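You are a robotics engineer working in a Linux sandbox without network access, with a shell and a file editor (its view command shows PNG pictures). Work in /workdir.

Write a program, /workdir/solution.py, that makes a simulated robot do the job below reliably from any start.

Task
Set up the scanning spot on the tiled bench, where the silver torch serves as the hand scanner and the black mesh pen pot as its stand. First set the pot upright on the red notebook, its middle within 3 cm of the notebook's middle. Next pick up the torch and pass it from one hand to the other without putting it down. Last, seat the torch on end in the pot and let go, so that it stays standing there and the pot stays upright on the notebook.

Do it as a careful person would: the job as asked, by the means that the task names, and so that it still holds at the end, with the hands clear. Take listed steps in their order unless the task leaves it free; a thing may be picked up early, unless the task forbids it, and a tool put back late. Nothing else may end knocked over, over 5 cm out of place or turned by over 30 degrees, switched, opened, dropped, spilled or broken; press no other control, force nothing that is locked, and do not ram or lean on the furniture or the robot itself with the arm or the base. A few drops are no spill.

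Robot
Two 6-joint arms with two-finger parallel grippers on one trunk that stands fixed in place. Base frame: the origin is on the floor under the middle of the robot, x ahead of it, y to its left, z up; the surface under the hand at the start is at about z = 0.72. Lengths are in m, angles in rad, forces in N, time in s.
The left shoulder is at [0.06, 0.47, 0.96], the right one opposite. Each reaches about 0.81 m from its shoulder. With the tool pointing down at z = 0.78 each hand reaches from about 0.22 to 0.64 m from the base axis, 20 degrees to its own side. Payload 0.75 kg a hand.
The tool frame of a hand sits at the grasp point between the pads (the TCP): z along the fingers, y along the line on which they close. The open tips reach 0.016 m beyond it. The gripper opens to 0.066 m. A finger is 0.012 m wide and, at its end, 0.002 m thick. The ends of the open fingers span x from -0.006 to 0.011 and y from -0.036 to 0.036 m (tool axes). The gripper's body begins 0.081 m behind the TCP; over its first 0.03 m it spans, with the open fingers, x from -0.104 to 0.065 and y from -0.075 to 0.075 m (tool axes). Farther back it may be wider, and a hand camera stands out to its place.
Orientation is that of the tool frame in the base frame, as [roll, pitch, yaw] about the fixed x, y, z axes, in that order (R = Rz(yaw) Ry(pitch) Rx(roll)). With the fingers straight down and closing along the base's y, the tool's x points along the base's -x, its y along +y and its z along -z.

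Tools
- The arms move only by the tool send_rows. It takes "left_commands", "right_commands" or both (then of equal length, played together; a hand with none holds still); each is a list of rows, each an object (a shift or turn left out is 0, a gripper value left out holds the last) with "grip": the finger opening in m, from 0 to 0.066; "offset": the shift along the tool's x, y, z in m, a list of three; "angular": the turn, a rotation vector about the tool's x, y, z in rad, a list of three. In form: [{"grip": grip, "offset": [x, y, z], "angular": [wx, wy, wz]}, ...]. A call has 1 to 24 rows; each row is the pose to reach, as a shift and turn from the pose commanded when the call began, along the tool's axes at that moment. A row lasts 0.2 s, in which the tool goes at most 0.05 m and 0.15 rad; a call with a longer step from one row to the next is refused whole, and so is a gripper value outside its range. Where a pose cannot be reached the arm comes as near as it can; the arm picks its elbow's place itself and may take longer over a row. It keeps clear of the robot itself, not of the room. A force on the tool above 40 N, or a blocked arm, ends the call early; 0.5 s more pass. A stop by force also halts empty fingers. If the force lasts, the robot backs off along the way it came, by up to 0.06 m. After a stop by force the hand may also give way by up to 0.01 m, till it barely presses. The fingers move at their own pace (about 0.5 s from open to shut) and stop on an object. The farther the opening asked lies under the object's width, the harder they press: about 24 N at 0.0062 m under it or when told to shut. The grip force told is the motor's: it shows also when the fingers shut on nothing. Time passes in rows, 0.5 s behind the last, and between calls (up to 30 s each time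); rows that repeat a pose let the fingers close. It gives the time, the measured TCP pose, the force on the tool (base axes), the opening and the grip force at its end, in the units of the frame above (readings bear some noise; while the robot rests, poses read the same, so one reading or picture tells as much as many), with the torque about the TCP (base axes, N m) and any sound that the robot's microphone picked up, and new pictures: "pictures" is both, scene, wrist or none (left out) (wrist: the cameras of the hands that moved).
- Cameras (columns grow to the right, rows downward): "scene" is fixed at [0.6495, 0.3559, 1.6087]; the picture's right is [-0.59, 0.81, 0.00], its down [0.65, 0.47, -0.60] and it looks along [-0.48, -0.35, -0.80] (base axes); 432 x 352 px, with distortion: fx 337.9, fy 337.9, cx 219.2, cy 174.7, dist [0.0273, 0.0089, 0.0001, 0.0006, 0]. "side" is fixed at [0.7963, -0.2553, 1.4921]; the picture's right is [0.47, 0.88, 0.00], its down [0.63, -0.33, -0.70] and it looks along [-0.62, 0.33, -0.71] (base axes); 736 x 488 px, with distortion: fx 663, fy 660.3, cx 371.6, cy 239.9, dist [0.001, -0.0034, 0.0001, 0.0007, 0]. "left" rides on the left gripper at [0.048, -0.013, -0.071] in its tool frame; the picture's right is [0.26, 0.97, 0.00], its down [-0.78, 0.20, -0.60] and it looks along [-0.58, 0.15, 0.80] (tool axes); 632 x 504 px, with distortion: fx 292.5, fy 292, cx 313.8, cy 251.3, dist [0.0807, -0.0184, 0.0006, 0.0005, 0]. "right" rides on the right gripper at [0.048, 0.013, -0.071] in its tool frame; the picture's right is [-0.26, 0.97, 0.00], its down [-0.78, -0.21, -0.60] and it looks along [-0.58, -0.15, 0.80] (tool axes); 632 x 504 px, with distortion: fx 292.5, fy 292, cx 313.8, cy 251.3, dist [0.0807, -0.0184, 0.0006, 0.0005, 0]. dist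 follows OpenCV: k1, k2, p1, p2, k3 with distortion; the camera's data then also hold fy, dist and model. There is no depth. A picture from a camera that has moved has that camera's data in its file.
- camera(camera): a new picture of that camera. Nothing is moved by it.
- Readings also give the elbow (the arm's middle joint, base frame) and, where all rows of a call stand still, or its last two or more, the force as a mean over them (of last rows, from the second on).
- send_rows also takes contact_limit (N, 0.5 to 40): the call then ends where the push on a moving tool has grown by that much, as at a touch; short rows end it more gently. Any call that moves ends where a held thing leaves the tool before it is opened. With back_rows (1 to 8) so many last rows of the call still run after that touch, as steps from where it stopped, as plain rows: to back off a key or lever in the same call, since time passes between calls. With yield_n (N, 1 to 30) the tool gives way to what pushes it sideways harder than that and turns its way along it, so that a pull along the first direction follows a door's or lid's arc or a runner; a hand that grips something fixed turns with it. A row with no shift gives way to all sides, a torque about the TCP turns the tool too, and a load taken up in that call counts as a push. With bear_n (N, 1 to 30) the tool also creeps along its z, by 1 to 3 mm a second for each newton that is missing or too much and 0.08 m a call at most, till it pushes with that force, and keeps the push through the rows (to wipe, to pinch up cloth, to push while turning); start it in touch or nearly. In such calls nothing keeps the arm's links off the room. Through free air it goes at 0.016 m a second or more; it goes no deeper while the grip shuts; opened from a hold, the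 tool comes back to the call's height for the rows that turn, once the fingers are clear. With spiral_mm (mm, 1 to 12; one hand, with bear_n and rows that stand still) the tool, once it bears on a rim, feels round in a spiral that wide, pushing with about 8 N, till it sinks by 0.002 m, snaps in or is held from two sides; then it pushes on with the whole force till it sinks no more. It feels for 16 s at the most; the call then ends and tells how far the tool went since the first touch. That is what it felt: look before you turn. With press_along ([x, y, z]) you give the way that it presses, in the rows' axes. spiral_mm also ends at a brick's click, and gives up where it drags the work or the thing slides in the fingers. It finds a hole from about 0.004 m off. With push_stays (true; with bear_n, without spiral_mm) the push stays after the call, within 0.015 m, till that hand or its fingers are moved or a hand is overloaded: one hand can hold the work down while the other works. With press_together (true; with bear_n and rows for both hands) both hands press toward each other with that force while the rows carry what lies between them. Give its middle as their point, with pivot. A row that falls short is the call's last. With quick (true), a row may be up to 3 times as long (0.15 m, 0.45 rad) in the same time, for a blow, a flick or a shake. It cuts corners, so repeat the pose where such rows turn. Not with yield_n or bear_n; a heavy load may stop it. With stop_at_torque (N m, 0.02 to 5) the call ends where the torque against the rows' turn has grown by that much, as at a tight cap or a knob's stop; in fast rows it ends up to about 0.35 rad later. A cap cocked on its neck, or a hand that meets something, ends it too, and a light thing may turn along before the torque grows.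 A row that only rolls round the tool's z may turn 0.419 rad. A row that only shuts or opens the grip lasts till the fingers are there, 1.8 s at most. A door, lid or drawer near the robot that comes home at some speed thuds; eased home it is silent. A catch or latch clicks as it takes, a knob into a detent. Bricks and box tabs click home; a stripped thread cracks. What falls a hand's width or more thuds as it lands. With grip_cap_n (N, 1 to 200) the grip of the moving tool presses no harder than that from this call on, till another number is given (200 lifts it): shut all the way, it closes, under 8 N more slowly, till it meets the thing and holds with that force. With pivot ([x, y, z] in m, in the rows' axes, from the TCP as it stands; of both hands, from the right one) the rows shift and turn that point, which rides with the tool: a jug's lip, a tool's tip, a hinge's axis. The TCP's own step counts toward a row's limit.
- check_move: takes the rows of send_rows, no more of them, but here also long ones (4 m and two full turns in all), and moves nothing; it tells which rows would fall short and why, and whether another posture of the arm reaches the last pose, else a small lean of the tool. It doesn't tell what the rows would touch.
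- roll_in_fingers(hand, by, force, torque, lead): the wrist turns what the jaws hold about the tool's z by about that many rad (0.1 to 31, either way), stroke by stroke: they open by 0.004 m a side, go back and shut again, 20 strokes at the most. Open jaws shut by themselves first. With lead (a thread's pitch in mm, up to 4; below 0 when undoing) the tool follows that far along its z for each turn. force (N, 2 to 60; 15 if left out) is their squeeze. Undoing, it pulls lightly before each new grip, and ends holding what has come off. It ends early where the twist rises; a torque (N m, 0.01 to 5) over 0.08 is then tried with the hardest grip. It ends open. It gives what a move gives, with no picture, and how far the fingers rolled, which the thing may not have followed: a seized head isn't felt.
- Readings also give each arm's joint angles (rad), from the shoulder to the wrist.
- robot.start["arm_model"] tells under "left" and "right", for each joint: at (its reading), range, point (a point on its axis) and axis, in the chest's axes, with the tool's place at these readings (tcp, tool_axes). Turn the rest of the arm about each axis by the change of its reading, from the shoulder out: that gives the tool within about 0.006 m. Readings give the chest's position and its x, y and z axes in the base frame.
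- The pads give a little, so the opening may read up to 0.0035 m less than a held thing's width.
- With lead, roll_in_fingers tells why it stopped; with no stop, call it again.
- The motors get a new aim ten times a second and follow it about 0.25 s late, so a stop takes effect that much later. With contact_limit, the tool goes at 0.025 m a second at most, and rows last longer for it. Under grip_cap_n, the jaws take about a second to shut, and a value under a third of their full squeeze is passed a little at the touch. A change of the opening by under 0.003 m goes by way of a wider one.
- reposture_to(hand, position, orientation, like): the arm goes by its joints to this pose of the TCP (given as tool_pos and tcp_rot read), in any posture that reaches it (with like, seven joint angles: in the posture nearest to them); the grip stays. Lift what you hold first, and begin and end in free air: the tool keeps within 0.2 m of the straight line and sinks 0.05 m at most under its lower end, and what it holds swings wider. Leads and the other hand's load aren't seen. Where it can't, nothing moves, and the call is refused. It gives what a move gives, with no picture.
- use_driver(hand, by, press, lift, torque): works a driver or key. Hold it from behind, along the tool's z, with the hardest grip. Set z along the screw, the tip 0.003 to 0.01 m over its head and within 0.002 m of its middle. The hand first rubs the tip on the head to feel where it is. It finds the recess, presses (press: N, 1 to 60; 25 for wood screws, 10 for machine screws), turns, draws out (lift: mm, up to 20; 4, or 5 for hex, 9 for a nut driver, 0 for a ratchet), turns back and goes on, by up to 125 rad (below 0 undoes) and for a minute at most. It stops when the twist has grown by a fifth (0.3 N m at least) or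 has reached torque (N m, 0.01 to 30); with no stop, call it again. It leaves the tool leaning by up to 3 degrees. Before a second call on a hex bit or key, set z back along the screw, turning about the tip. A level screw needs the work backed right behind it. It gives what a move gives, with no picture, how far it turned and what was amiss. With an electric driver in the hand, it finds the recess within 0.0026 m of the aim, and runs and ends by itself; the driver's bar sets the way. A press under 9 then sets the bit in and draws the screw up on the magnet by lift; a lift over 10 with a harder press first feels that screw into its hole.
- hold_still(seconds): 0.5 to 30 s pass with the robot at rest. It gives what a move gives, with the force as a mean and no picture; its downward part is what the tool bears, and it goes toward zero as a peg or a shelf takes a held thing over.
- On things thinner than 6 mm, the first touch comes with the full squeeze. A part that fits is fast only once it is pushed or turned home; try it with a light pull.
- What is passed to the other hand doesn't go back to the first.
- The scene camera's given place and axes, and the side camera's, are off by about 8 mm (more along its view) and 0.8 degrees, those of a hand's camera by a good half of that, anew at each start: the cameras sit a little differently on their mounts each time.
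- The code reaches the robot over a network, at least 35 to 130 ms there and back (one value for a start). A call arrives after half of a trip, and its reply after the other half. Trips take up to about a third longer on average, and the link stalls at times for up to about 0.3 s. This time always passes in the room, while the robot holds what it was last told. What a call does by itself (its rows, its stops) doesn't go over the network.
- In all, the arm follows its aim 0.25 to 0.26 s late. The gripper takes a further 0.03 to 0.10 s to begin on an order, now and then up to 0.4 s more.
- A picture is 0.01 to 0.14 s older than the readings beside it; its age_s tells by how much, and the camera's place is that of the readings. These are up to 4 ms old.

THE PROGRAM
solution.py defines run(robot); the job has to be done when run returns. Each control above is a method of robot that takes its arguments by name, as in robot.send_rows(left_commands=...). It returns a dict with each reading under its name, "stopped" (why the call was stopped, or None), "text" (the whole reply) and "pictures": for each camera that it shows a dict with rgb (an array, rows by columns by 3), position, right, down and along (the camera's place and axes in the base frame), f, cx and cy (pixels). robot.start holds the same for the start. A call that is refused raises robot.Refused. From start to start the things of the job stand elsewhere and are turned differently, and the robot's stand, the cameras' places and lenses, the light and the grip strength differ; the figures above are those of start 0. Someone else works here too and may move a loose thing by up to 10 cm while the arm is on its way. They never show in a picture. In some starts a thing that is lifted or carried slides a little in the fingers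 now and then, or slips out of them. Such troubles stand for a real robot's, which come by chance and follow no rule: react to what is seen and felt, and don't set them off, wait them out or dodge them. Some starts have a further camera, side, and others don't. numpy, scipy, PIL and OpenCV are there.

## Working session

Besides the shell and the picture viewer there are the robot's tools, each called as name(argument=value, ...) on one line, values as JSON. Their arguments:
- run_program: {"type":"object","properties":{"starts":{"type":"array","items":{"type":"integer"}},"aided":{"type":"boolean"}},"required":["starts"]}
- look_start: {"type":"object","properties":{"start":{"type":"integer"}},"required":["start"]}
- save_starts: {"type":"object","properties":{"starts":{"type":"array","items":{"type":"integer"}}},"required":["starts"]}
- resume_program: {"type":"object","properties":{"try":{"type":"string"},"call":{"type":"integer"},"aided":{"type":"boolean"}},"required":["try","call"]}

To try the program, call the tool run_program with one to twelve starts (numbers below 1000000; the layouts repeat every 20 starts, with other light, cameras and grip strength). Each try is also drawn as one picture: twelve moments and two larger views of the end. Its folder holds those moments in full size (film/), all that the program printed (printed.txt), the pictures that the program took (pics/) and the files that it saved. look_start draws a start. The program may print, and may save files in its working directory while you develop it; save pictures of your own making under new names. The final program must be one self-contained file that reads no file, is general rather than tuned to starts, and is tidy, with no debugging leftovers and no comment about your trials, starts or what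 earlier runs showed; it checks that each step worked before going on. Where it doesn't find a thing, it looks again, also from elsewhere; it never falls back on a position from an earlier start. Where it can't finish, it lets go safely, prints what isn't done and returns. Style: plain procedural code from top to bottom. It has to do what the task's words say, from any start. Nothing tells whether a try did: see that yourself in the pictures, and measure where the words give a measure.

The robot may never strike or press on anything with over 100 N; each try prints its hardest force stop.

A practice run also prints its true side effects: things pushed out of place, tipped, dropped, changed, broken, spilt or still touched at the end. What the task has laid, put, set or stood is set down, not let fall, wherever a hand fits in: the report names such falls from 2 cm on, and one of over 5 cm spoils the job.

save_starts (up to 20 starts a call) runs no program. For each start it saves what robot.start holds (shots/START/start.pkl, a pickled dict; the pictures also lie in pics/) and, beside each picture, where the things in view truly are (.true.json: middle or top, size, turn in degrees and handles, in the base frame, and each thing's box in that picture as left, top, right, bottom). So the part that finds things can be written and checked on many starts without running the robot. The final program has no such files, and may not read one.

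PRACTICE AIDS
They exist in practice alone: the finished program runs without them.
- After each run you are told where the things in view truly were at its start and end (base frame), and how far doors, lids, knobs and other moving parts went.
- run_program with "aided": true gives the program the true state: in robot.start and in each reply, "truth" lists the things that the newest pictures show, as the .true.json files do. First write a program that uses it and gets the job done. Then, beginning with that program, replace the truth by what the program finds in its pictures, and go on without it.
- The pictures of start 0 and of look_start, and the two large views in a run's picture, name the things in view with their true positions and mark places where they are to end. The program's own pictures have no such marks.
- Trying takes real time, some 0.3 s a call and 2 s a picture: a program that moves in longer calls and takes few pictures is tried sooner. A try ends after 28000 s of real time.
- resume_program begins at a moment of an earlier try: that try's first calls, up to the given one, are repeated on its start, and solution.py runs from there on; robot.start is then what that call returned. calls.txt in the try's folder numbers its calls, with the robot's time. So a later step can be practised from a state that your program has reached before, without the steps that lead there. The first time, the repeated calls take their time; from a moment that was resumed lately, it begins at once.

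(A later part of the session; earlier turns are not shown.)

run_program(starts=[140,141,142,143,144,145,146,147,148,149])

```text
start 140: the program ran to its end; ended at 192 s after 115 calls; force stops 0; side effects: none; picture: runs/044_start140/film.png
truly, at the start (base frame, m): pen pot middle [0.287, -0.212, 0.769], turned -15.0 degrees; notebook middle [0.362, 0.087, 0.726], turned 0.0 degrees; torch middle [0.405, 0.297, 0.742], turned 45.0 degrees; low wooden cupboard middle [1.047, -0.862, 0.95], turned -90.0 degrees; marker pen middle [0.33, 0.429, 0.729], turned 0.0 degrees
truly, at the end (base frame, m): pen pot middle [0.364, 0.094, 0.782], turned -12.0 degrees; notebook middle [0.362, 0.087, 0.726], turned 0.0 degrees; torch middle [0.363, 0.1, 0.819], turned -74.0 degrees; low wooden cupboard middle [1.047, -0.862, 0.95], turned -90.0 degrees; marker pen middle [0.33, 0.429, 0.729], turned 0.0 degrees; first lid wing of the open box middle [0.373, 0.643, 0.819], turned to 6.0 degrees (shut 90.0, open 0.0); tuck flap of the open box middle [0.383, 0.73, 0.884], turned to 4.0 degrees (shut 90.0, open 0.0)
truly, parts that move: first lid wing of the open box turns from 90 (shut) to 0 (open) degrees: 6 at the start, 6 to 6 on the way, 6 at the end; tuck flap of the open box turns from 90 (shut) to 0 (open) degrees: 4 at the start, 4 to 4 on the way, 4 at the end; first side wall of the open box turns from 90 (shut) to 0 (open) degrees: 90 at the start, 90 to 90 on the way, 90 at the end; first back ear of the open box turns from 90 (shut) to 0 (open) degrees: 90 at the start, 90 to 90 on the way, 90 at the end; lid of the open box turns from 90 (shut) to -10 (open) degrees: -8 at the start, -8 to -8 on the way, -8 at the end; rim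 fold of the open box turns from 90 (shut) to 0 (open) degrees: 90 at the start, 90 to 90 on the way, 90 at the end; back wall of the open box turns from 90 (shut) to 0 (open) degrees: 90 at the start, 90 to 90 on the way, 90 at the end; front wall of the open box turns from 90 (shut) to 0 (open) degrees: 90 at the start, 90 to 90 on the way, 90 at the end
Done.

start 141: the program ran to its end; ended at 170 s after 106 calls; force stops 0; side effects: none; picture: runs/044_start141/film.png
truly, at the start (base frame, m): pen pot middle [0.396, -0.203, 0.769], turned -86.0 degrees; notebook middle [0.305, 0.031, 0.726], turned 6.0 degrees; torch middle [0.296, 0.343, 0.742], turned -158.0 degrees; low wooden cupboard middle [1.047, -0.762, 0.95], turned -90.0 degrees; marker pen middle [0.33, 0.439, 0.729], turned 0.0 degrees
truly, at the end (base frame, m): pen pot middle [0.306, 0.043, 0.782], turned -66.0 degrees; notebook middle [0.305, 0.031, 0.726], turned 6.0 degrees; torch middle [0.307, 0.045, 0.819], turned -75.0 degrees; low wooden cupboard middle [1.047, -0.762, 0.95], turned -90.0 degrees; marker pen middle [0.33, 0.439, 0.729], turned 0.0 degrees
truly, parts that move: first lid wing of the open box turns from 90 (shut) to 0 (open) degrees: 6 at the start, 6 to 6 on the way, 6 at the end; first side wall of the open box turns from 90 (shut) to 0 (open) degrees: 90 at the start, 90 to 90 on the way, 90 at the end; first back ear of the open box turns from 90 (shut) to 0 (open) degrees: 90 at the start, 90 to 90 on the way, 90 at the end
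Done.

start 142: the program ran to its end; ended at 184 s after 115 calls; force stops 0; side effects: none; picture: runs/044_start142/film.png
truly, at the start (base frame, m): pen pot middle [0.365, -0.157, 0.769], turned 86.0 degrees; notebook middle [0.399, 0.076, 0.726], turned -10.0 degrees; torch middle [0.412, 0.246, 0.742], turned -170.0 degrees; low wooden cupboard middle [1.147, -1.062, 0.95], turned -90.0 degrees; first lid wing of the open box middle [0.473, 0.443, 0.819], turned to 6.0 degrees (shut 90.0, open 0.0); marker pen middle [0.43, 0.419, 0.729], turned 0.0 degrees; first side wall of the open box middle [0.415, 0.458, 0.748], turned to 90.0 degrees (shut 90.0, open 0.0); first front ear of the open box middle [0.364, 0.478, 0.749], turned to 90.0 degrees (shut 90.0, open 0.0)
truly, at the end (base frame, m): pen pot middle [0.39, 0.078, 0.782], turned 119.0 degrees; notebook middle [0.399, 0.076, 0.726], turned -10.0 degrees; torch middle [0.385, 0.081, 0.819], turned -66.0 degrees; low wooden cupboard middle [1.147, -1.062, 0.95], turned -90.0 degrees; tuck flap of the open box middle [0.483, 0.53, 0.884], turned to 4.0 degrees (shut 90.0, open 0.0); first lid wing of the open box middle [0.473, 0.443, 0.819], turned to 6.0 degrees (shut 90.0, open 0.0); lid of the open box middle [0.475, 0.53, 0.823], turned to -8.0 degrees (shut 90.0, open -10.0); first side wall of the open box middle [0.415, 0.458, 0.748], turned to 90.0 degrees (shut 90.0, open 0.0); rim fold of the open box middle [0.364, 0.53, 0.775], turned to 90.0 degrees (shut 90.0, open 0.0); marker pen middle [0.43, 0.419, 0.729], turned 0.0 degrees; second lid wing of the open box middle [0.474, 0.616, 0.819], turned to 3.0 degrees (shut 90.0, open 0.0); locking flap of the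 open box middle [0.366, 0.53, 0.748], turned to 90.0 degrees (shut 90.0, open 0.0); back wall of the open box middle [0.468, 0.53, 0.748], turned to 90.0 degrees (shut 90.0, open 0.0); open cardboard box middle [0.415, 0.53, 0.721], turned 180.0 degrees; second back ear of the open box middle [0.466, 0.582, 0.748], turned to 90.0 degrees (shut 90.0, open 0.0); second side wall of the open box middle [0.415, 0.602, 0.748], turned to 90.0 degrees (shut 90.0, open 0.0)
truly, parts that move: first lid wing of the open box turns from 90 (shut) to 0 (open) degrees: 6 at the start, 6 to 6 on the way, 6 at the end; first side wall of the open box turns from 90 (shut) to 0 (open) degrees: 90 at the start, 90 to 90 on the way, 90 at the end; first front ear of the open box turns from 90 (shut) to 0 (open) degrees: 90 at the start, 90 to 90 on the way, 90 at the end; tuck flap of the open box turns from 90 (shut) to 0 (open) degrees: 4 at the start, 4 to 4 on the way, 4 at the end; first back ear of the open box turns from 90 (shut) to 0 (open) degrees: 90 at the start, 90 to 90 on the way, 90 at the end; lid of the open box turns from 90 (shut) to -10 (open) degrees: -8 at the start, -8 to -8 on the way, -8 at the end; rim fold of the open box turns from 90 (shut) to 0 (open) degrees: 90 at the start, 90 to 90 on the way, 90 at the end; second lid wing of the open box turns from 90 (shut) to 0 (open) degrees: 3 at the start, 3 to 3 on the way, 3 at the end
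Done.

start 143: the program ran to its end; ended at 156 s after 95 calls; force stops 0; side effects: none; picture: runs/044_start143/film.png
truly, at the start (base frame, m): pen pot middle [0.323, -0.211, 0.769], turned 63.0 degrees; notebook middle [0.447, 0.014, 0.726], turned 46.0 degrees; torch middle [0.562, 0.148, 0.742], turned 123.0 degrees; low wooden cupboard middle [0.202, -1.208, 0.95], turned -135.0 degrees; marker pen middle [0.606, 0.21, 0.729], turned -45.0 degrees
truly, at the end (base frame, m): pen pot middle [0.45, 0.022, 0.782], turned 74.0 degrees; notebook middle [0.447, 0.014, 0.726], turned 46.0 degrees; torch middle [0.449, 0.025, 0.819], turned -90.0 degrees; low wooden cupboard middle [0.202, -1.208, 0.95], turned -135.0 degrees; striped cushion middle [0.547, -0.344, 0.75]; marker pen middle [0.606, 0.21, 0.729], turned -45.0 degrees
truly, parts that move: first lid wing of the open box turns from 90 (shut) to 0 (open) degrees: 6 at the start, 6 to 6 on the way, 6 at the end; first side wall of the open box turns from 90 (shut) to 0 (open) degrees: 90 at the start, 90 to 90 on the way, 90 at the end; tuck flap of the open box turns from 90 (shut) to 0 (open) degrees: 4 at the start, 4 to 4 on the way, 4 at the end; lid of the open box turns from 90 (shut) to -10 (open) degrees: -8 at the start, -8 to -8 on the way, -8 at the end; rim fold of the open box turns from 90 (shut) to 0 (open) degrees: 90 at the start, 90 to 90 on the way, 90 at the end; first front ear of the open box turns from 90 (shut) to 0 (open) degrees: 90 at the start, 90 to 90 on the way, 90 at the end; first back ear of the open box turns from 90 (shut) to 0 (open) degrees: 90 at the start, 90 to 90 on the way, 90 at the end; locking flap of the open box turns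 from 90 (shut) to 0 (open) degrees: 90 at the start, 90 to 90 on the way, 90 at the end
Done.

start 144: the program ran to its end; ended at 183 s after 109 calls; force stops 0; side effects: none; picture: runs/044_start144/film.png
truly, at the start (base frame, m): pen pot middle [0.342, -0.019, 0.769], turned -105.0 degrees; notebook middle [0.285, 0.193, 0.726], turned 73.0 degrees; torch middle [0.322, 0.488, 0.742], turned -135.0 degrees; low wooden cupboard middle [0.997, -0.762, 0.95], turned -90.0 degrees; marker pen middle [0.28, 0.586, 0.729], turned 0.0 degrees; first lid wing of the open box middle [0.323, 0.744, 0.819], turned to 6.0 degrees (shut 90.0, open 0.0); tuck flap of the open box middle [0.333, 0.83, 0.884], turned to 4.0 degrees (shut 90.0, open 0.0); striped cushion middle [0.63, 0.094, 0.75]; lid of the open box middle [0.325, 0.83, 0.823], turned to -8.0 degrees (shut 90.0, open -10.0)
truly, at the end (base frame, m): pen pot middle [0.286, 0.188, 0.782], turned -90.0 degrees; notebook middle [0.285, 0.193, 0.726], turned 72.0 degrees; torch middle [0.281, 0.194, 0.819], turned -52.0 degrees; low wooden cupboard middle [0.997, -0.762, 0.95], turned -90.0 degrees
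truly, parts that move: first lid wing of the open box turns from 90 (shut) to 0 (open) degrees: 6 at the start, 6 to 6 on the way, 6 at the end; tuck flap of the open box turns from 90 (shut) to 0 (open) degrees: 4 at the start, 4 to 4 on the way, 4 at the end; lid of the open box turns from 90 (shut) to -10 (open) degrees: -8 at the start, -8 to -8 on the way, -8 at the end; first side wall of the open box turns from 90 (shut) to 0 (open) degrees: 90 at the start, 90 to 90 on the way, 90 at the end; rim fold of the open box turns from 90 (shut) to 0 (open) degrees: 90 at the start, 90 to 90 on the way, 90 at the end; locking flap of the open box turns from 90 (shut) to 0 (open) degrees: 90 at the start, 90 to 90 on the way, 90 at the end; front wall of the open box turns from 90 (shut) to 0 (open) degrees: 90 at the start, 90 to 90 on the way, 90 at the end; back wall of the open box turns from 90 (shut) to 0 (open) degrees: 90 at the start, 90 to 90 on the way, 90 at the end
Done.

start 145: the program ran to its end; ended at 180 s after 111 calls; force stops 1, the hardest at 40 N; side effects: none; picture: runs/044_start145/film.png
truly, at the start (base frame, m): pen pot middle [0.333, -0.203, 0.769], turned -131.0 degrees; notebook middle [0.428, 0.008, 0.726], turned 99.0 degrees; torch middle [0.629, 0.206, 0.742], turned 176.0 degrees; low wooden cupboard middle [0.237, -1.173, 0.95], turned -135.0 degrees; striped cushion middle [0.582, -0.309, 0.75]
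truly, at the end (base frame, m): pen pot middle [0.43, 0.015, 0.782], turned -127.0 degrees; notebook middle [0.428, 0.008, 0.726], turned 99.0 degrees; torch middle [0.427, 0.018, 0.819], turned -88.0 degrees; low wooden cupboard middle [0.237, -1.173, 0.95], turned -135.0 degrees; striped cushion middle [0.582, -0.309, 0.75]
truly, parts that move: first lid wing of the open box turns from 90 (shut) to 0 (open) degrees: 6 at the start, 6 to 6 on the way, 6 at the end; first side wall of the open box turns from 90 (shut) to 0 (open) degrees: 90 at the start, 90 to 90 on the way, 90 at the end; first front ear of the open box turns from 90 (shut) to 0 (open) degrees: 90 at the start, 90 to 90 on the way, 90 at the end; tuck flap of the open box turns from 90 (shut) to 0 (open) degrees: 4 at the start, 4 to 4 on the way, 4 at the end; lid of the open box turns from 90 (shut) to -10 (open) degrees: -8 at the start, -8 to -8 on the way, -8 at the end; rim fold of the open box turns from 90 (shut) to 0 (open) degrees: 90 at the start, 90 to 90 on the way, 90 at the end; front wall of the open box turns from 90 (shut) to 0 (open) degrees: 90 at the start, 90 to 90 on the way, 90 at the end; second side wall of the open box turns from 90 (shut) to 0 (open) degrees: 90 at the start, 90 to 90 on the way, 90 at the end
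Done.

start 146: the program ran to its end; ended at 162 s after 98 calls; force stops 0; side effects: none; picture: runs/044_start146/film.png
truly, at the start (base frame, m): pen pot middle [0.33, -0.078, 0.769], turned -175.0 degrees; notebook middle [0.536, 0.147, 0.726], turned -112.0 degrees; torch middle [0.716, 0.23, 0.742], turned -69.0 degrees; low wooden cupboard middle [0.237, -1.173, 0.95], turned -135.0 degrees; striped cushion middle [0.582, -0.309, 0.75]
truly, at the end (base frame, m): pen pot middle [0.536, 0.135, 0.782], turned -146.0 degrees; notebook middle [0.536, 0.147, 0.726], turned -112.0 degrees; torch middle [0.537, 0.142, 0.819], turned -82.0 degrees; low wooden cupboard middle [0.237, -1.173, 0.95], turned -135.0 degrees; striped cushion middle [0.582, -0.309, 0.75]
truly, parts that move: first lid wing of the open box turns from 90 (shut) to 0 (open) degrees: 6 at the start, 6 to 6 on the way, 6 at the end; first side wall of the open box turns from 90 (shut) to 0 (open) degrees: 90 at the start, 90 to 90 on the way, 90 at the end; lid of the open box turns from 90 (shut) to -10 (open) degrees: -8 at the start, -8 to -8 on the way, -8 at the end; tuck flap of the open box turns from 90 (shut) to 0 (open) degrees: 4 at the start, 4 to 4 on the way, 4 at the end; rim fold of the open box turns from 90 (shut) to 0 (open) degrees: 90 at the start, 90 to 90 on the way, 90 at the end; locking flap of the open box turns from 90 (shut) to 0 (open) degrees: 90 at the start, 90 to 90 on the way, 90 at the end; front wall of the open box turns from 90 (shut) to 0 (open) degrees: 90 at the start, 90 to 90 on the way, 90 at the end; back wall of the open box turns from 90 (shut) to 0 (open) degrees: 90 at the start, 90 to 90 on the way, 90 at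 the end
Done.

start 147: the program ran to its end; ended at 244 s after 143 calls; force stops 0; side effects: none; picture: runs/044_start147/film.png
truly, at the start (base frame, m): pen pot middle [0.424, -0.123, 0.769], turned -58.0 degrees; notebook middle [0.47, 0.059, 0.726], turned -99.0 degrees; torch middle [0.441, 0.236, 0.742], turned 33.0 degrees; low wooden cupboard middle [1.197, -0.912, 0.95], turned -90.0 degrees
truly, at the end (base frame, m): pen pot middle [0.463, 0.057, 0.782], turned -7.0 degrees; notebook middle [0.47, 0.059, 0.726], turned -99.0 degrees; torch middle [0.459, 0.059, 0.819], turned -54.0 degrees; low wooden cupboard middle [1.197, -0.912, 0.95], turned -90.0 degrees; marker pen middle [0.48, 0.386, 0.729], turned 0.0 degrees; first lid wing of the open box middle [0.523, 0.593, 0.819], turned to 6.0 degrees (shut 90.0, open 0.0); tuck flap of the open box middle [0.533, 0.68, 0.884], turned to 4.0 degrees (shut 90.0, open 0.0); first side wall of the open box middle [0.465, 0.608, 0.748], turned to 90.0 degrees (shut 90.0, open 0.0); lid of the open box middle [0.525, 0.68, 0.823], turned to -8.0 degrees (shut 90.0, open -10.0)
truly, parts that move: first lid wing of the open box turns from 90 (shut) to 0 (open) degrees: 6 at the start, 6 to 6 on the way, 6 at the end; tuck flap of the open box turns from 90 (shut) to 0 (open) degrees: 4 at the start, 4 to 4 on the way, 4 at the end; first side wall of the open box turns from 90 (shut) to 0 (open) degrees: 90 at the start, 90 to 90 on the way, 90 at the end; rim fold of the open box turns from 90 (shut) to 0 (open) degrees: 90 at the start, 90 to 90 on the way, 90 at the end; lid of the open box turns from 90 (shut) to -10 (open) degrees: -8 at the start, -8 to -8 on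 the way, -8 at the end; locking flap of the open box turns from 90 (shut) to 0 (open) degrees: 90 at the start, 90 to 90 on the way, 90 at the end; front wall of the open box turns from 90 (shut) to 0 (open) degrees: 90 at the start, 90 to 90 on the way, 90 at the end; back wall of the open box turns from 90 (shut) to 0 (open) degrees: 90 at the start, 90 to 90 on the way, 90 at the end
Trying again: the pot is not on the middle of the notebook.
Done.

start 148: the program ran to its end; ended at 208 s after 125 calls; force stops 0; side effects: none; picture: runs/044_start148/film.png
truly, at the start (base frame, m): pen pot middle [0.494, -0.249, 0.769], turned 143.0 degrees; notebook middle [0.41, 0.075, 0.726], turned 30.0 degrees; torch middle [0.493, 0.291, 0.742], turned -150.0 degrees; low wooden cupboard middle [1.147, -0.962, 0.95], turned -90.0 degrees; marker pen middle [0.43, 0.379, 0.729], turned 0.0 degrees
truly, at the end (base frame, m): pen pot middle [0.412, 0.076, 0.782], turned -179.0 degrees; notebook middle [0.41, 0.075, 0.726], turned 30.0 degrees; torch middle [0.41, 0.083, 0.819], turned -62.0 degrees; low wooden cupboard middle [1.147, -0.962, 0.95], turned -90.0 degrees; first lid wing of the open box middle [0.473, 0.544, 0.819], turned to 6.0 degrees (shut 90.0, open 0.0); tuck flap of the open box middle [0.483, 0.63, 0.884], turned to 4.0 degrees (shut 90.0, open 0.0); marker pen middle [0.43, 0.379, 0.729], turned 0.0 degrees; lid of the open box middle [0.475, 0.63, 0.823], turned to -8.0 degrees (shut 90.0, open -10.0); first side wall of the open box middle [0.415, 0.558, 0.748], turned to 90.0 degrees (shut 90.0, open 0.0); rim fold of the open box middle [0.364, 0.63, 0.775], turned to 90.0 degrees (shut 90.0, open 0.0)
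truly, parts that move: first lid wing of the open box turns from 90 (shut) to 0 (open) degrees: 6 at the start, 6 to 6 on the way, 6 at the end; tuck flap of the open box turns from 90 (shut) to 0 (open) degrees: 4 at the start, 4 to 4 on the way, 4 at the end; lid of the open box turns from 90 (shut) to -10 (open) degrees: -8 at the start, -8 to -8 on the way, -8 at the end; first side wall of the open box turns from 90 (shut) to 0 (open) degrees: 90 at the start, 90 to 90 on the way, 90 at the end; rim fold of the open box turns from 90 (shut) to 0 (open) degrees: 90 at the start, 90 to 90 on the way, 90 at the end; locking flap of the open box turns from 90 (shut) to 0 (open) degrees: 90 at the start, 90 to 90 on the way, 90 at the end; front wall of the open box turns from 90 (shut) to 0 (open) degrees: 90 at the start, 90 to 90 on the way, 90 at the end; back wall of the open box turns from 90 (shut) to 0 (open) degrees: 90 at the start, 90 to 90 on the way, 90 at the end
Trying again: the pot is not where it was.
Done.

start 149: the program ran to its end; ended at 159 s after 92 calls; force stops 0; side effects: none; picture: runs/044_start149/film.png
truly, at the start (base frame, m): pen pot middle [0.317, 0.052, 0.769], turned -166.0 degrees; notebook middle [0.328, 0.242, 0.726], turned -62.0 degrees; torch middle [0.336, 0.443, 0.742], turned -153.0 degrees; low wooden cupboard middle [1.047, -0.662, 0.95], turned -90.0 degrees; marker pen middle [0.33, 0.546, 0.729], turned 0.0 degrees
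truly, at the end (base frame, m): pen pot middle [0.336, 0.243, 0.782], turned -144.0 degrees; notebook middle [0.328, 0.242, 0.726], turned -62.0 degrees; torch middle [0.333, 0.248, 0.819], turned -54.0 degrees; low wooden cupboard middle [1.047, -0.662, 0.95], turned -90.0 degrees; marker pen middle [0.33, 0.546, 0.729], turned 0.0 degrees; upper wooden drawer middle [0.722, -0.659, 1.063], slid to 0.0 (shut 0.0, open 0.28)
truly, parts that move: upper wooden drawer slides from 0 (shut) to 280 (open) mm: 0 at the start, 0 to 0 on the way, 0 at the end; first lid wing of the open box turns from 90 (shut) to 0 (open) degrees: 6 at the start, 6 to 6 on the way, 6 at the end; first side wall of the open box turns from 90 (shut) to 0 (open) degrees: 90 at the start, 90 to 90 on the way, 90 at the end
Done.
```

```bash
cd /workdir && cmp solution.py solution_v4.py && echo same && wc -l solution.py && ls runs | tail -12 && ls runs/044_start145 && cat runs/044_start145/printed.txt && grep -n -i "force\|stop" runs/044_start145/calls.txt | head -20
```

```text
same
1057 solution.py
043_start132
043_start138
044_start140
044_start141
044_start142
044_start143
044_start144
044_start145
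044_start146
044_start147
044_start148
044_start149
calls.txt
film
film.png
pics
printed.txt
solution.py
Done.
```

run_program(starts=[150,151,152,153,154,155,156,157,158,159])

```text
start 150: the program ran to its end; ended at 156 s after 99 calls; force stops 0; side effects: none; picture: runs/045_start150/film.png
truly, at the start (base frame, m): pen pot middle [0.327, -0.155, 0.769], turned -128.0 degrees; notebook middle [0.338, 0.033, 0.726], turned 107.0 degrees; torch middle [0.342, 0.35, 0.742], turned -100.0 degrees; low wooden cupboard middle [1.047, -0.862, 0.95], turned -90.0 degrees
truly, at the end (base frame, m): pen pot middle [0.338, 0.042, 0.782], turned -120.0 degrees; notebook middle [0.338, 0.033, 0.726], turned 107.0 degrees; torch middle [0.334, 0.048, 0.819], turned -89.0 degrees; low wooden cupboard middle [1.047, -0.862, 0.95], turned -90.0 degrees; marker pen middle [0.33, 0.461, 0.729], turned 0.0 degrees; first lid wing of the open box middle [0.373, 0.643, 0.819], turned to 6.0 degrees (shut 90.0, open 0.0); tuck flap of the open box middle [0.383, 0.73, 0.884], turned to 4.0 degrees (shut 90.0, open 0.0)
truly, parts that move: first lid wing of the open box turns from 90 (shut) to 0 (open) degrees: 6 at the start, 6 to 6 on the way, 6 at the end; tuck flap of the open box turns from 90 (shut) to 0 (open) degrees: 4 at the start, 4 to 4 on the way, 4 at the end; first side wall of the open box turns from 90 (shut) to 0 (open) degrees: 90 at the start, 90 to 90 on the way, 90 at the end; lid of the open box turns from 90 (shut) to -10 (open) degrees: -8 at the start, -8 to -8 on the way, -8 at the end; rim fold of the open box turns from 90 (shut) to 0 (open) degrees: 90 at the start, 90 to 90 on the way, 90 at the end; locking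 flap of the open box turns from 90 (shut) to 0 (open) degrees: 90 at the start, 90 to 90 on the way, 90 at the end; front wall of the open box turns from 90 (shut) to 0 (open) degrees: 90 at the start, 90 to 90 on the way, 90 at the end; back wall of the open box turns from 90 (shut) to 0 (open) degrees: 90 at the start, 90 to 90 on the way, 90 at the end
Done.

start 151: the program ran to its end; ended at 216 s after 128 calls; force stops 0; side effects: none; picture: runs/045_start151/film.png
truly, at the start (base frame, m): pen pot middle [0.308, -0.214, 0.769], turned 74.0 degrees; notebook middle [0.386, 0.016, 0.726], turned -127.0 degrees; torch middle [0.528, 0.151, 0.742], turned -154.0 degrees; low wooden cupboard middle [0.202, -1.208, 0.95], turned -135.0 degrees; striped cushion middle [0.547, -0.344, 0.75]
truly, at the end (base frame, m): pen pot middle [0.386, 0.027, 0.782], turned 87.0 degrees; notebook middle [0.386, 0.016, 0.726], turned -127.0 degrees; torch middle [0.383, 0.03, 0.819], turned -58.0 degrees; low wooden cupboard middle [0.202, -1.208, 0.95], turned -135.0 degrees; striped cushion middle [0.547, -0.344, 0.75]; marker pen middle [0.624, 0.228, 0.729], turned -45.0 degrees
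truly, parts that move: first lid wing of the open box turns from 90 (shut) to 0 (open) degrees: 6 at the start, 6 to 6 on the way, 6 at the end; first side wall of the open box turns from 90 (shut) to 0 (open) degrees: 90 at the start, 90 to 90 on the way, 90 at the end; first front ear of the open box turns from 90 (shut) to 0 (open) degrees: 90 at the start, 90 to 90 on the way, 90 at the end; tuck flap of the open box turns from 90 (shut) to 0 (open) degrees: 4 at the start, 4 to 4 on the way, 4 at the end; rim fold of the open box turns from 90 (shut) to 0 (open) degrees: 90 at the start, 90 to 90 on the way, 90 at the end; locking flap of the open box turns from 90 (shut) to 0 (open) degrees: 90 at the start, 90 to 90 on the way, 90 at the end; front wall of the open box turns from 90 (shut) to 0 (open) degrees: 90 at the start, 90 to 90 on the way, 90 at the end; back wall of the open box turns from 90 (shut) to 0 (open) degrees: 90 at the start, 90 to 90 on the way, 90 at the end
Trying again: the torch is not where it was.
Done.

start 152: the program ran to its end; ended at 177 s after 111 calls; force stops 0; side effects: none; picture: runs/045_start152/film.png
truly, at the start (base frame, m): pen pot middle [0.316, -0.152, 0.769], turned 89.0 degrees; notebook middle [0.415, 0.11, 0.726], turned 83.0 degrees; torch middle [0.434, 0.291, 0.742], turned 17.0 degrees; low wooden cupboard middle [1.097, -0.912, 0.95], turned -90.0 degrees
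truly, at the end (base frame, m): pen pot middle [0.409, 0.108, 0.782], turned 89.0 degrees; notebook middle [0.415, 0.11, 0.726], turned 83.0 degrees; torch middle [0.405, 0.113, 0.819], turned -66.0 degrees; low wooden cupboard middle [1.097, -0.912, 0.95], turned -90.0 degrees; marker pen middle [0.38, 0.379, 0.729], turned 0.0 degrees; first lid wing of the open box middle [0.423, 0.593, 0.819], turned to 6.0 degrees (shut 90.0, open 0.0); lid of the open box middle [0.425, 0.68, 0.823], turned to -8.0 degrees (shut 90.0, open -10.0); first side wall of the open box middle [0.365, 0.608, 0.748], turned to 90.0 degrees (shut 90.0, open 0.0)
truly, parts that move: first lid wing of the open box turns from 90 (shut) to 0 (open) degrees: 6 at the start, 6 to 6 on the way, 6 at the end; lid of the open box turns from 90 (shut) to -10 (open) degrees: -8 at the start, -8 to -8 on the way, -8 at the end; first side wall of the open box turns from 90 (shut) to 0 (open) degrees: 90 at the start, 90 to 90 on the way, 90 at the end; tuck flap of the open box turns from 90 (shut) to 0 (open) degrees: 4 at the start, 4 to 4 on the way, 4 at the end; rim fold of the open box turns from 90 (shut) to 0 (open) degrees: 90 at the start, 90 to 90 on the way, 90 at the end; locking flap of the open box turns from 90 (shut) to 0 (open) degrees: 90 at the start, 90 to 90 on the way, 90 at the end; back wall of the open box turns from 90 (shut) to 0 (open) degrees: 90 at the start, 90 to 90 on the way, 90 at the end; front wall of the open box turns from 90 (shut) to 0 (open) degrees: 90 at the start, 90 to 90 on the way, 90 at the end
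Done.

start 153: the program ran to its end; ended at 169 s after 107 calls; force stops 0; side effects: none; picture: runs/045_start153/film.png
truly, at the start (base frame, m): pen pot middle [0.351, -0.161, 0.769], turned -127.0 degrees; notebook middle [0.467, -0.035, 0.726], turned 42.0 degrees; torch middle [0.583, 0.065, 0.742], turned 147.0 degrees; low wooden cupboard middle [0.237, -1.244, 0.95], turned -135.0 degrees
truly, at the end (base frame, m): pen pot middle [0.472, -0.019, 0.782], turned -118.0 degrees; notebook middle [0.467, -0.035, 0.726], turned 42.0 degrees; torch middle [0.472, -0.016, 0.819], turned -79.0 degrees; low wooden cupboard middle [0.237, -1.244, 0.95], turned -135.0 degrees; striped cushion middle [0.582, -0.38, 0.75]
truly, parts that move: first lid wing of the open box turns from 90 (shut) to 0 (open) degrees: 6 at the start, 6 to 6 on the way, 6 at the end; first side wall of the open box turns from 90 (shut) to 0 (open) degrees: 90 at the start, 90 to 90 on the way, 90 at the end; first back ear of the open box turns from 90 (shut) to 0 (open) degrees: 90 at the start, 90 to 90 on the way, 90 at the end; lid of the open box turns from 90 (shut) to -10 (open) degrees: -8 at the start, -8 to -8 on the way, -8 at the end; rim fold of the open box turns from 90 (shut) to 0 (open) degrees: 90 at the start, 90 to 90 on the way, 90 at the end; locking flap of the open box turns from 90 (shut) to 0 (open) degrees: 90 at the start, 90 to 90 on the way, 90 at the end; front wall of the open box turns from 90 (shut) to 0 (open) degrees: 90 at the start, 90 to 90 on the way, 90 at the end; back wall of the open box turns from 90 (shut) to 0 (open) degrees: 90 at the start, 90 to 90 on the way, 90 at the end
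Done.

start 154: the program ran to its end; ended at 249 s after 147 calls; force stops 0; side effects: none; picture: runs/045_start154/film.png
truly, at the start (base frame, m): pen pot middle [0.327, -0.143, 0.769], turned -146.0 degrees; notebook middle [0.483, 0.097, 0.726], turned 116.0 degrees; torch middle [0.631, 0.243, 0.742], turned 101.0 degrees; marker pen middle [0.677, 0.356, 0.729], turned -45.0 degrees
truly, at the end (base frame, m): pen pot middle [0.485, 0.084, 0.782], turned -108.0 degrees; notebook middle [0.483, 0.097, 0.726], turned 116.0 degrees; torch middle [0.489, 0.087, 0.819], turned -86.0 degrees; striped cushion middle [0.583, -0.309, 0.75]; marker pen middle [0.677, 0.356, 0.729], turned -45.0 degrees
truly, parts that move: first lid wing of the open box turns from 90 (shut) to 0 (open) degrees: 6 at the start, 6 to 6 on the way, 6 at the end; first side wall of the open box turns from 90 (shut) to 0 (open) degrees: 90 at the start, 90 to 90 on the way, 90 at the end; tuck flap of the open box turns from 90 (shut) to 0 (open) degrees: 4 at the start, 4 to 4 on the way, 4 at the end; lid of the open box turns from 90 (shut) to -10 (open) degrees: -8 at the start, -8 to -8 on the way, -8 at the end; rim fold of the open box turns from 90 (shut) to 0 (open) degrees: 90 at the start, 90 to 90 on the way, 90 at the end; front wall of the open box turns from 90 (shut) to 0 (open) degrees: 90 at the start, 90 to 90 on the way, 90 at the end; locking flap of the open box turns from 90 (shut) to 0 (open) degrees: 90 at the start, 90 to 90 on the way, 90 at the end; back wall of the open box turns from 90 (shut) to 0 (open) degrees: 90 at the start, 90 to 90 on the way, 90 at the end
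Trying again: the pot is not on the middle of the notebook.
Done.

start 155: the program ran to its end; ended at 169 s after 101 calls; force stops 0; side effects: none; picture: runs/045_start155/film.png
truly, at the start (base frame, m): pen pot middle [0.317, -0.293, 0.769], turned 21.0 degrees; notebook middle [0.489, -0.004, 0.726], turned 165.0 degrees; torch middle [0.709, 0.161, 0.742], turned 139.0 degrees; low wooden cupboard middle [0.272, -1.208, 0.95], turned -135.0 degrees; striped cushion middle [0.618, -0.344, 0.75]
truly, at the end (base frame, m): pen pot middle [0.49, -0.003, 0.782], turned 40.0 degrees; notebook middle [0.489, -0.003, 0.726], turned 165.0 degrees; torch middle [0.49, -0.002, 0.819], turned -82.0 degrees; low wooden cupboard middle [0.272, -1.208, 0.95], turned -135.0 degrees; striped cushion middle [0.618, -0.344, 0.75]
truly, parts that move: first lid wing of the open box turns from 90 (shut) to 0 (open) degrees: 6 at the start, 6 to 6 on the way, 6 at the end; first side wall of the open box turns from 90 (shut) to 0 (open) degrees: 90 at the start, 90 to 90 on the way, 90 at the end; tuck flap of the open box turns from 90 (shut) to 0 (open) degrees: 4 at the start, 4 to 4 on the way, 4 at the end; lid of the open box turns from 90 (shut) to -10 (open) degrees: -8 at the start, -8 to -8 on the way, -8 at the end; rim fold of the open box turns from 90 (shut) to 0 (open) degrees: 90 at the start, 90 to 90 on the way, 90 at the end; locking flap of the open box turns from 90 (shut) to 0 (open) degrees: 90 at the start, 90 to 90 on the way, 90 at the end; front wall of the open box turns from 90 (shut) to 0 (open) degrees: 90 at the start, 90 to 90 on the way, 90 at the end; back wall of the open box turns from 90 (shut) to 0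 (open) degrees: 90 at the start, 90 to 90 on the way, 90 at the end
Done.

start 156: the program ran to its end; ended at 851 s after 470 calls; force stops 0; side effects: none; picture: runs/045_start156/film.png
truly, at the start (base frame, m): pen pot middle [0.351, -0.195, 0.769], turned 52.0 degrees; notebook middle [0.375, 0.107, 0.726], turned 87.0 degrees; torch middle [0.488, 0.318, 0.742], turned -90.0 degrees; low wooden cupboard middle [1.097, -0.912, 0.95], turned -90.0 degrees; marker pen middle [0.38, 0.419, 0.729], turned 0.0 degrees
truly, at the end (base frame, m): pen pot middle [0.366, 0.112, 0.782], turned 84.0 degrees; notebook middle [0.375, 0.107, 0.726], turned 86.0 degrees; torch middle [0.513, 0.345, 0.741], turned 168.0 degrees; low wooden cupboard middle [1.097, -0.912, 0.95], turned -90.0 degrees; first lid wing of the open box middle [0.423, 0.594, 0.819], turned to 6.0 degrees (shut 90.0, open 0.0); marker pen middle [0.38, 0.419, 0.729], turned 0.0 degrees; tuck flap of the open box middle [0.433, 0.68, 0.884], turned to 4.0 degrees (shut 90.0, open 0.0); lid of the open box middle [0.425, 0.68, 0.823], turned to -8.0 degrees (shut 90.0, open -10.0); first side wall of the open box middle [0.365, 0.608, 0.748], turned to 90.0 degrees (shut 90.0, open 0.0)
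truly, parts that move: first lid wing of the open box turns from 90 (shut) to 0 (open) degrees: 6 at the start, 6 to 6 on the way, 6 at the end; tuck flap of the open box turns from 90 (shut) to 0 (open) degrees: 4 at the start, 4 to 4 on the way, 4 at the end; lid of the open box turns from 90 (shut) to -10 (open) degrees: -8 at the start, -8 to -8 on the way, -8 at the end; first side wall of the open box turns from 90 (shut) to 0 (open) degrees: 90 at the start, 90 to 90 on the way, 90 at the end; rim fold of the open box turns from 90 (shut) to 0 (open) degrees: 90 at the start, 90 to 90 on the way, 90 at the end; back wall of the open box turns from 90 (shut) to 0 (open) degrees: 90 at the start, 90 to 90 on the way, 90 at the end; locking flap of the open box turns from 90 (shut) to 0 (open) degrees: 90 at the start, 90 to 90 on the way, 90 at the end; front wall of the open box turns from 90 (shut) to 0 (open) degrees: 90 at the start, 90 to 90 on the way, 90 at the end
Trying again: the pot is not where it was.
Trying again: the torch is not to be seen in the hand that offers it.
Trying again: the torch is not to be seen in the hand that offers it.
Trying again: the torch is not to be seen in the hand that offers it.
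Trying again: the torch is not where it was.
Trying again: the torch is not where it was.
Trying again: the torch is not where it was.
Trying again: the torch is not where it was.
Trying again: the torch is not where it was.
Trying again: the torch is not where it was.
Trying again: the torch is not where it was.
Trying again: the torch is not where it was.
Trying again: the torch is not where it was.
Trying again: the torch is not where it was.
Not done: passing the torch to the other hand; seating the torch in the pot.

start 157: the program ran to its end; ended at 177 s after 108 calls; force stops 0; side effects: none; picture: runs/045_start157/film.png
truly, at the start (base frame, m): pen pot middle [0.326, -0.168, 0.769], turned -113.0 degrees; notebook middle [0.349, 0.132, 0.726], turned -82.0 degrees; torch middle [0.299, 0.383, 0.742], turned -110.0 degrees; low wooden cupboard middle [1.047, -0.712, 0.95], turned -90.0 degrees; marker pen middle [0.33, 0.493, 0.729], turned 0.0 degrees
truly, at the end (base frame, m): pen pot middle [0.337, 0.135, 0.782], turned -53.0 degrees; notebook middle [0.349, 0.132, 0.726], turned -82.0 degrees; torch middle [0.334, 0.139, 0.819], turned -73.0 degrees; low wooden cupboard middle [1.047, -0.712, 0.95], turned -90.0 degrees; marker pen middle [0.33, 0.493, 0.729], turned 0.0 degrees
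Done.

start 158: the program ran to its end; ended at 211 s after 130 calls; force stops 0; side effects: none; picture: runs/045_start158/film.png
truly, at the start (base frame, m): pen pot middle [0.234, -0.31, 0.769], turned 126.0 degrees; notebook middle [0.417, -0.016, 0.726], turned -126.0 degrees; torch middle [0.545, 0.074, 0.742], turned 139.0 degrees; low wooden cupboard middle [0.272, -1.208, 0.95], turned -135.0 degrees; striped cushion middle [0.618, -0.344, 0.75]
truly, at the end (base frame, m): pen pot middle [0.416, -0.014, 0.782], turned 137.0 degrees; notebook middle [0.417, -0.015, 0.726], turned -126.0 degrees; torch middle [0.403, -0.003, 0.819], turned -61.0 degrees; low wooden cupboard middle [0.272, -1.208, 0.95], turned -135.0 degrees; striped cushion middle [0.618, -0.344, 0.75]
truly, parts that move: first lid wing of the open box turns from 90 (shut) to 0 (open) degrees: 6 at the start, 6 to 6 on the way, 6 at the end; first side wall of the open box turns from 90 (shut) to 0 (open) degrees: 90 at the start, 90 to 90 on the way, 90 at the end; first front ear of the second blank turns from 90 (shut) to 0 (open) degrees: 0 at the start, 0 to 0 on the way, 0 at the end
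Trying again: the pot is not where it was.
Done.

start 159: the program ran to its end; ended at 151 s after 98 calls; force stops 0; side effects: none; picture: runs/045_start159/film.png
truly, at the start (base frame, m): pen pot middle [0.322, -0.168, 0.769], turned 48.0 degrees; notebook middle [0.4, -0.031, 0.726], turned 56.0 degrees; torch middle [0.523, 0.136, 0.742], turned -44.0 degrees; low wooden cupboard middle [0.202, -1.208, 0.95], turned -135.0 degrees; marker pen middle [0.598, 0.202, 0.729], turned -45.0 degrees
truly, at the end (base frame, m): pen pot middle [0.4, -0.016, 0.782], turned 52.0 degrees; notebook middle [0.4, -0.031, 0.726], turned 55.0 degrees; torch middle [0.401, -0.01, 0.819], turned -141.0 degrees; low wooden cupboard middle [0.202, -1.208, 0.95], turned -135.0 degrees; striped cushion middle [0.547, -0.344, 0.75]; marker pen middle [0.598, 0.202, 0.729], turned -45.0 degrees
truly, parts that move: first lid wing of the open box turns from 90 (shut) to 0 (open) degrees: 6 at the start, 6 to 6 on the way, 6 at the end; first side wall of the open box turns from 90 (shut) to 0 (open) degrees: 90 at the start, 90 to 90 on the way, 90 at the end; first front ear of the open box turns from 90 (shut) to 0 (open) degrees: 90 at the start, 90 to 90 on the way, 90 at the end; first back ear of the open box turns from 90 (shut) to 0 (open) degrees: 90 at the start, 90 to 90 on the way, 90 at the end; lid of the open box turns from 90 (shut) to -10 (open) degrees: -8 at the start, -8 to -8 on the way, -8 at the end; rim fold of the open box turns from 90 (shut) to 0 (open) degrees: 90 at the start, 90 to 90 on the way, 90 at the end; front wall of the open box turns from 90 (shut) to 0 (open) degrees: 90 at the start, 90 to 90 on the way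, 90 at the end; back wall of the open box turns from 90 (shut) to 0 (open) degrees: 90 at the start, 90 to 90 on the way, 90 at the end
Done.
```

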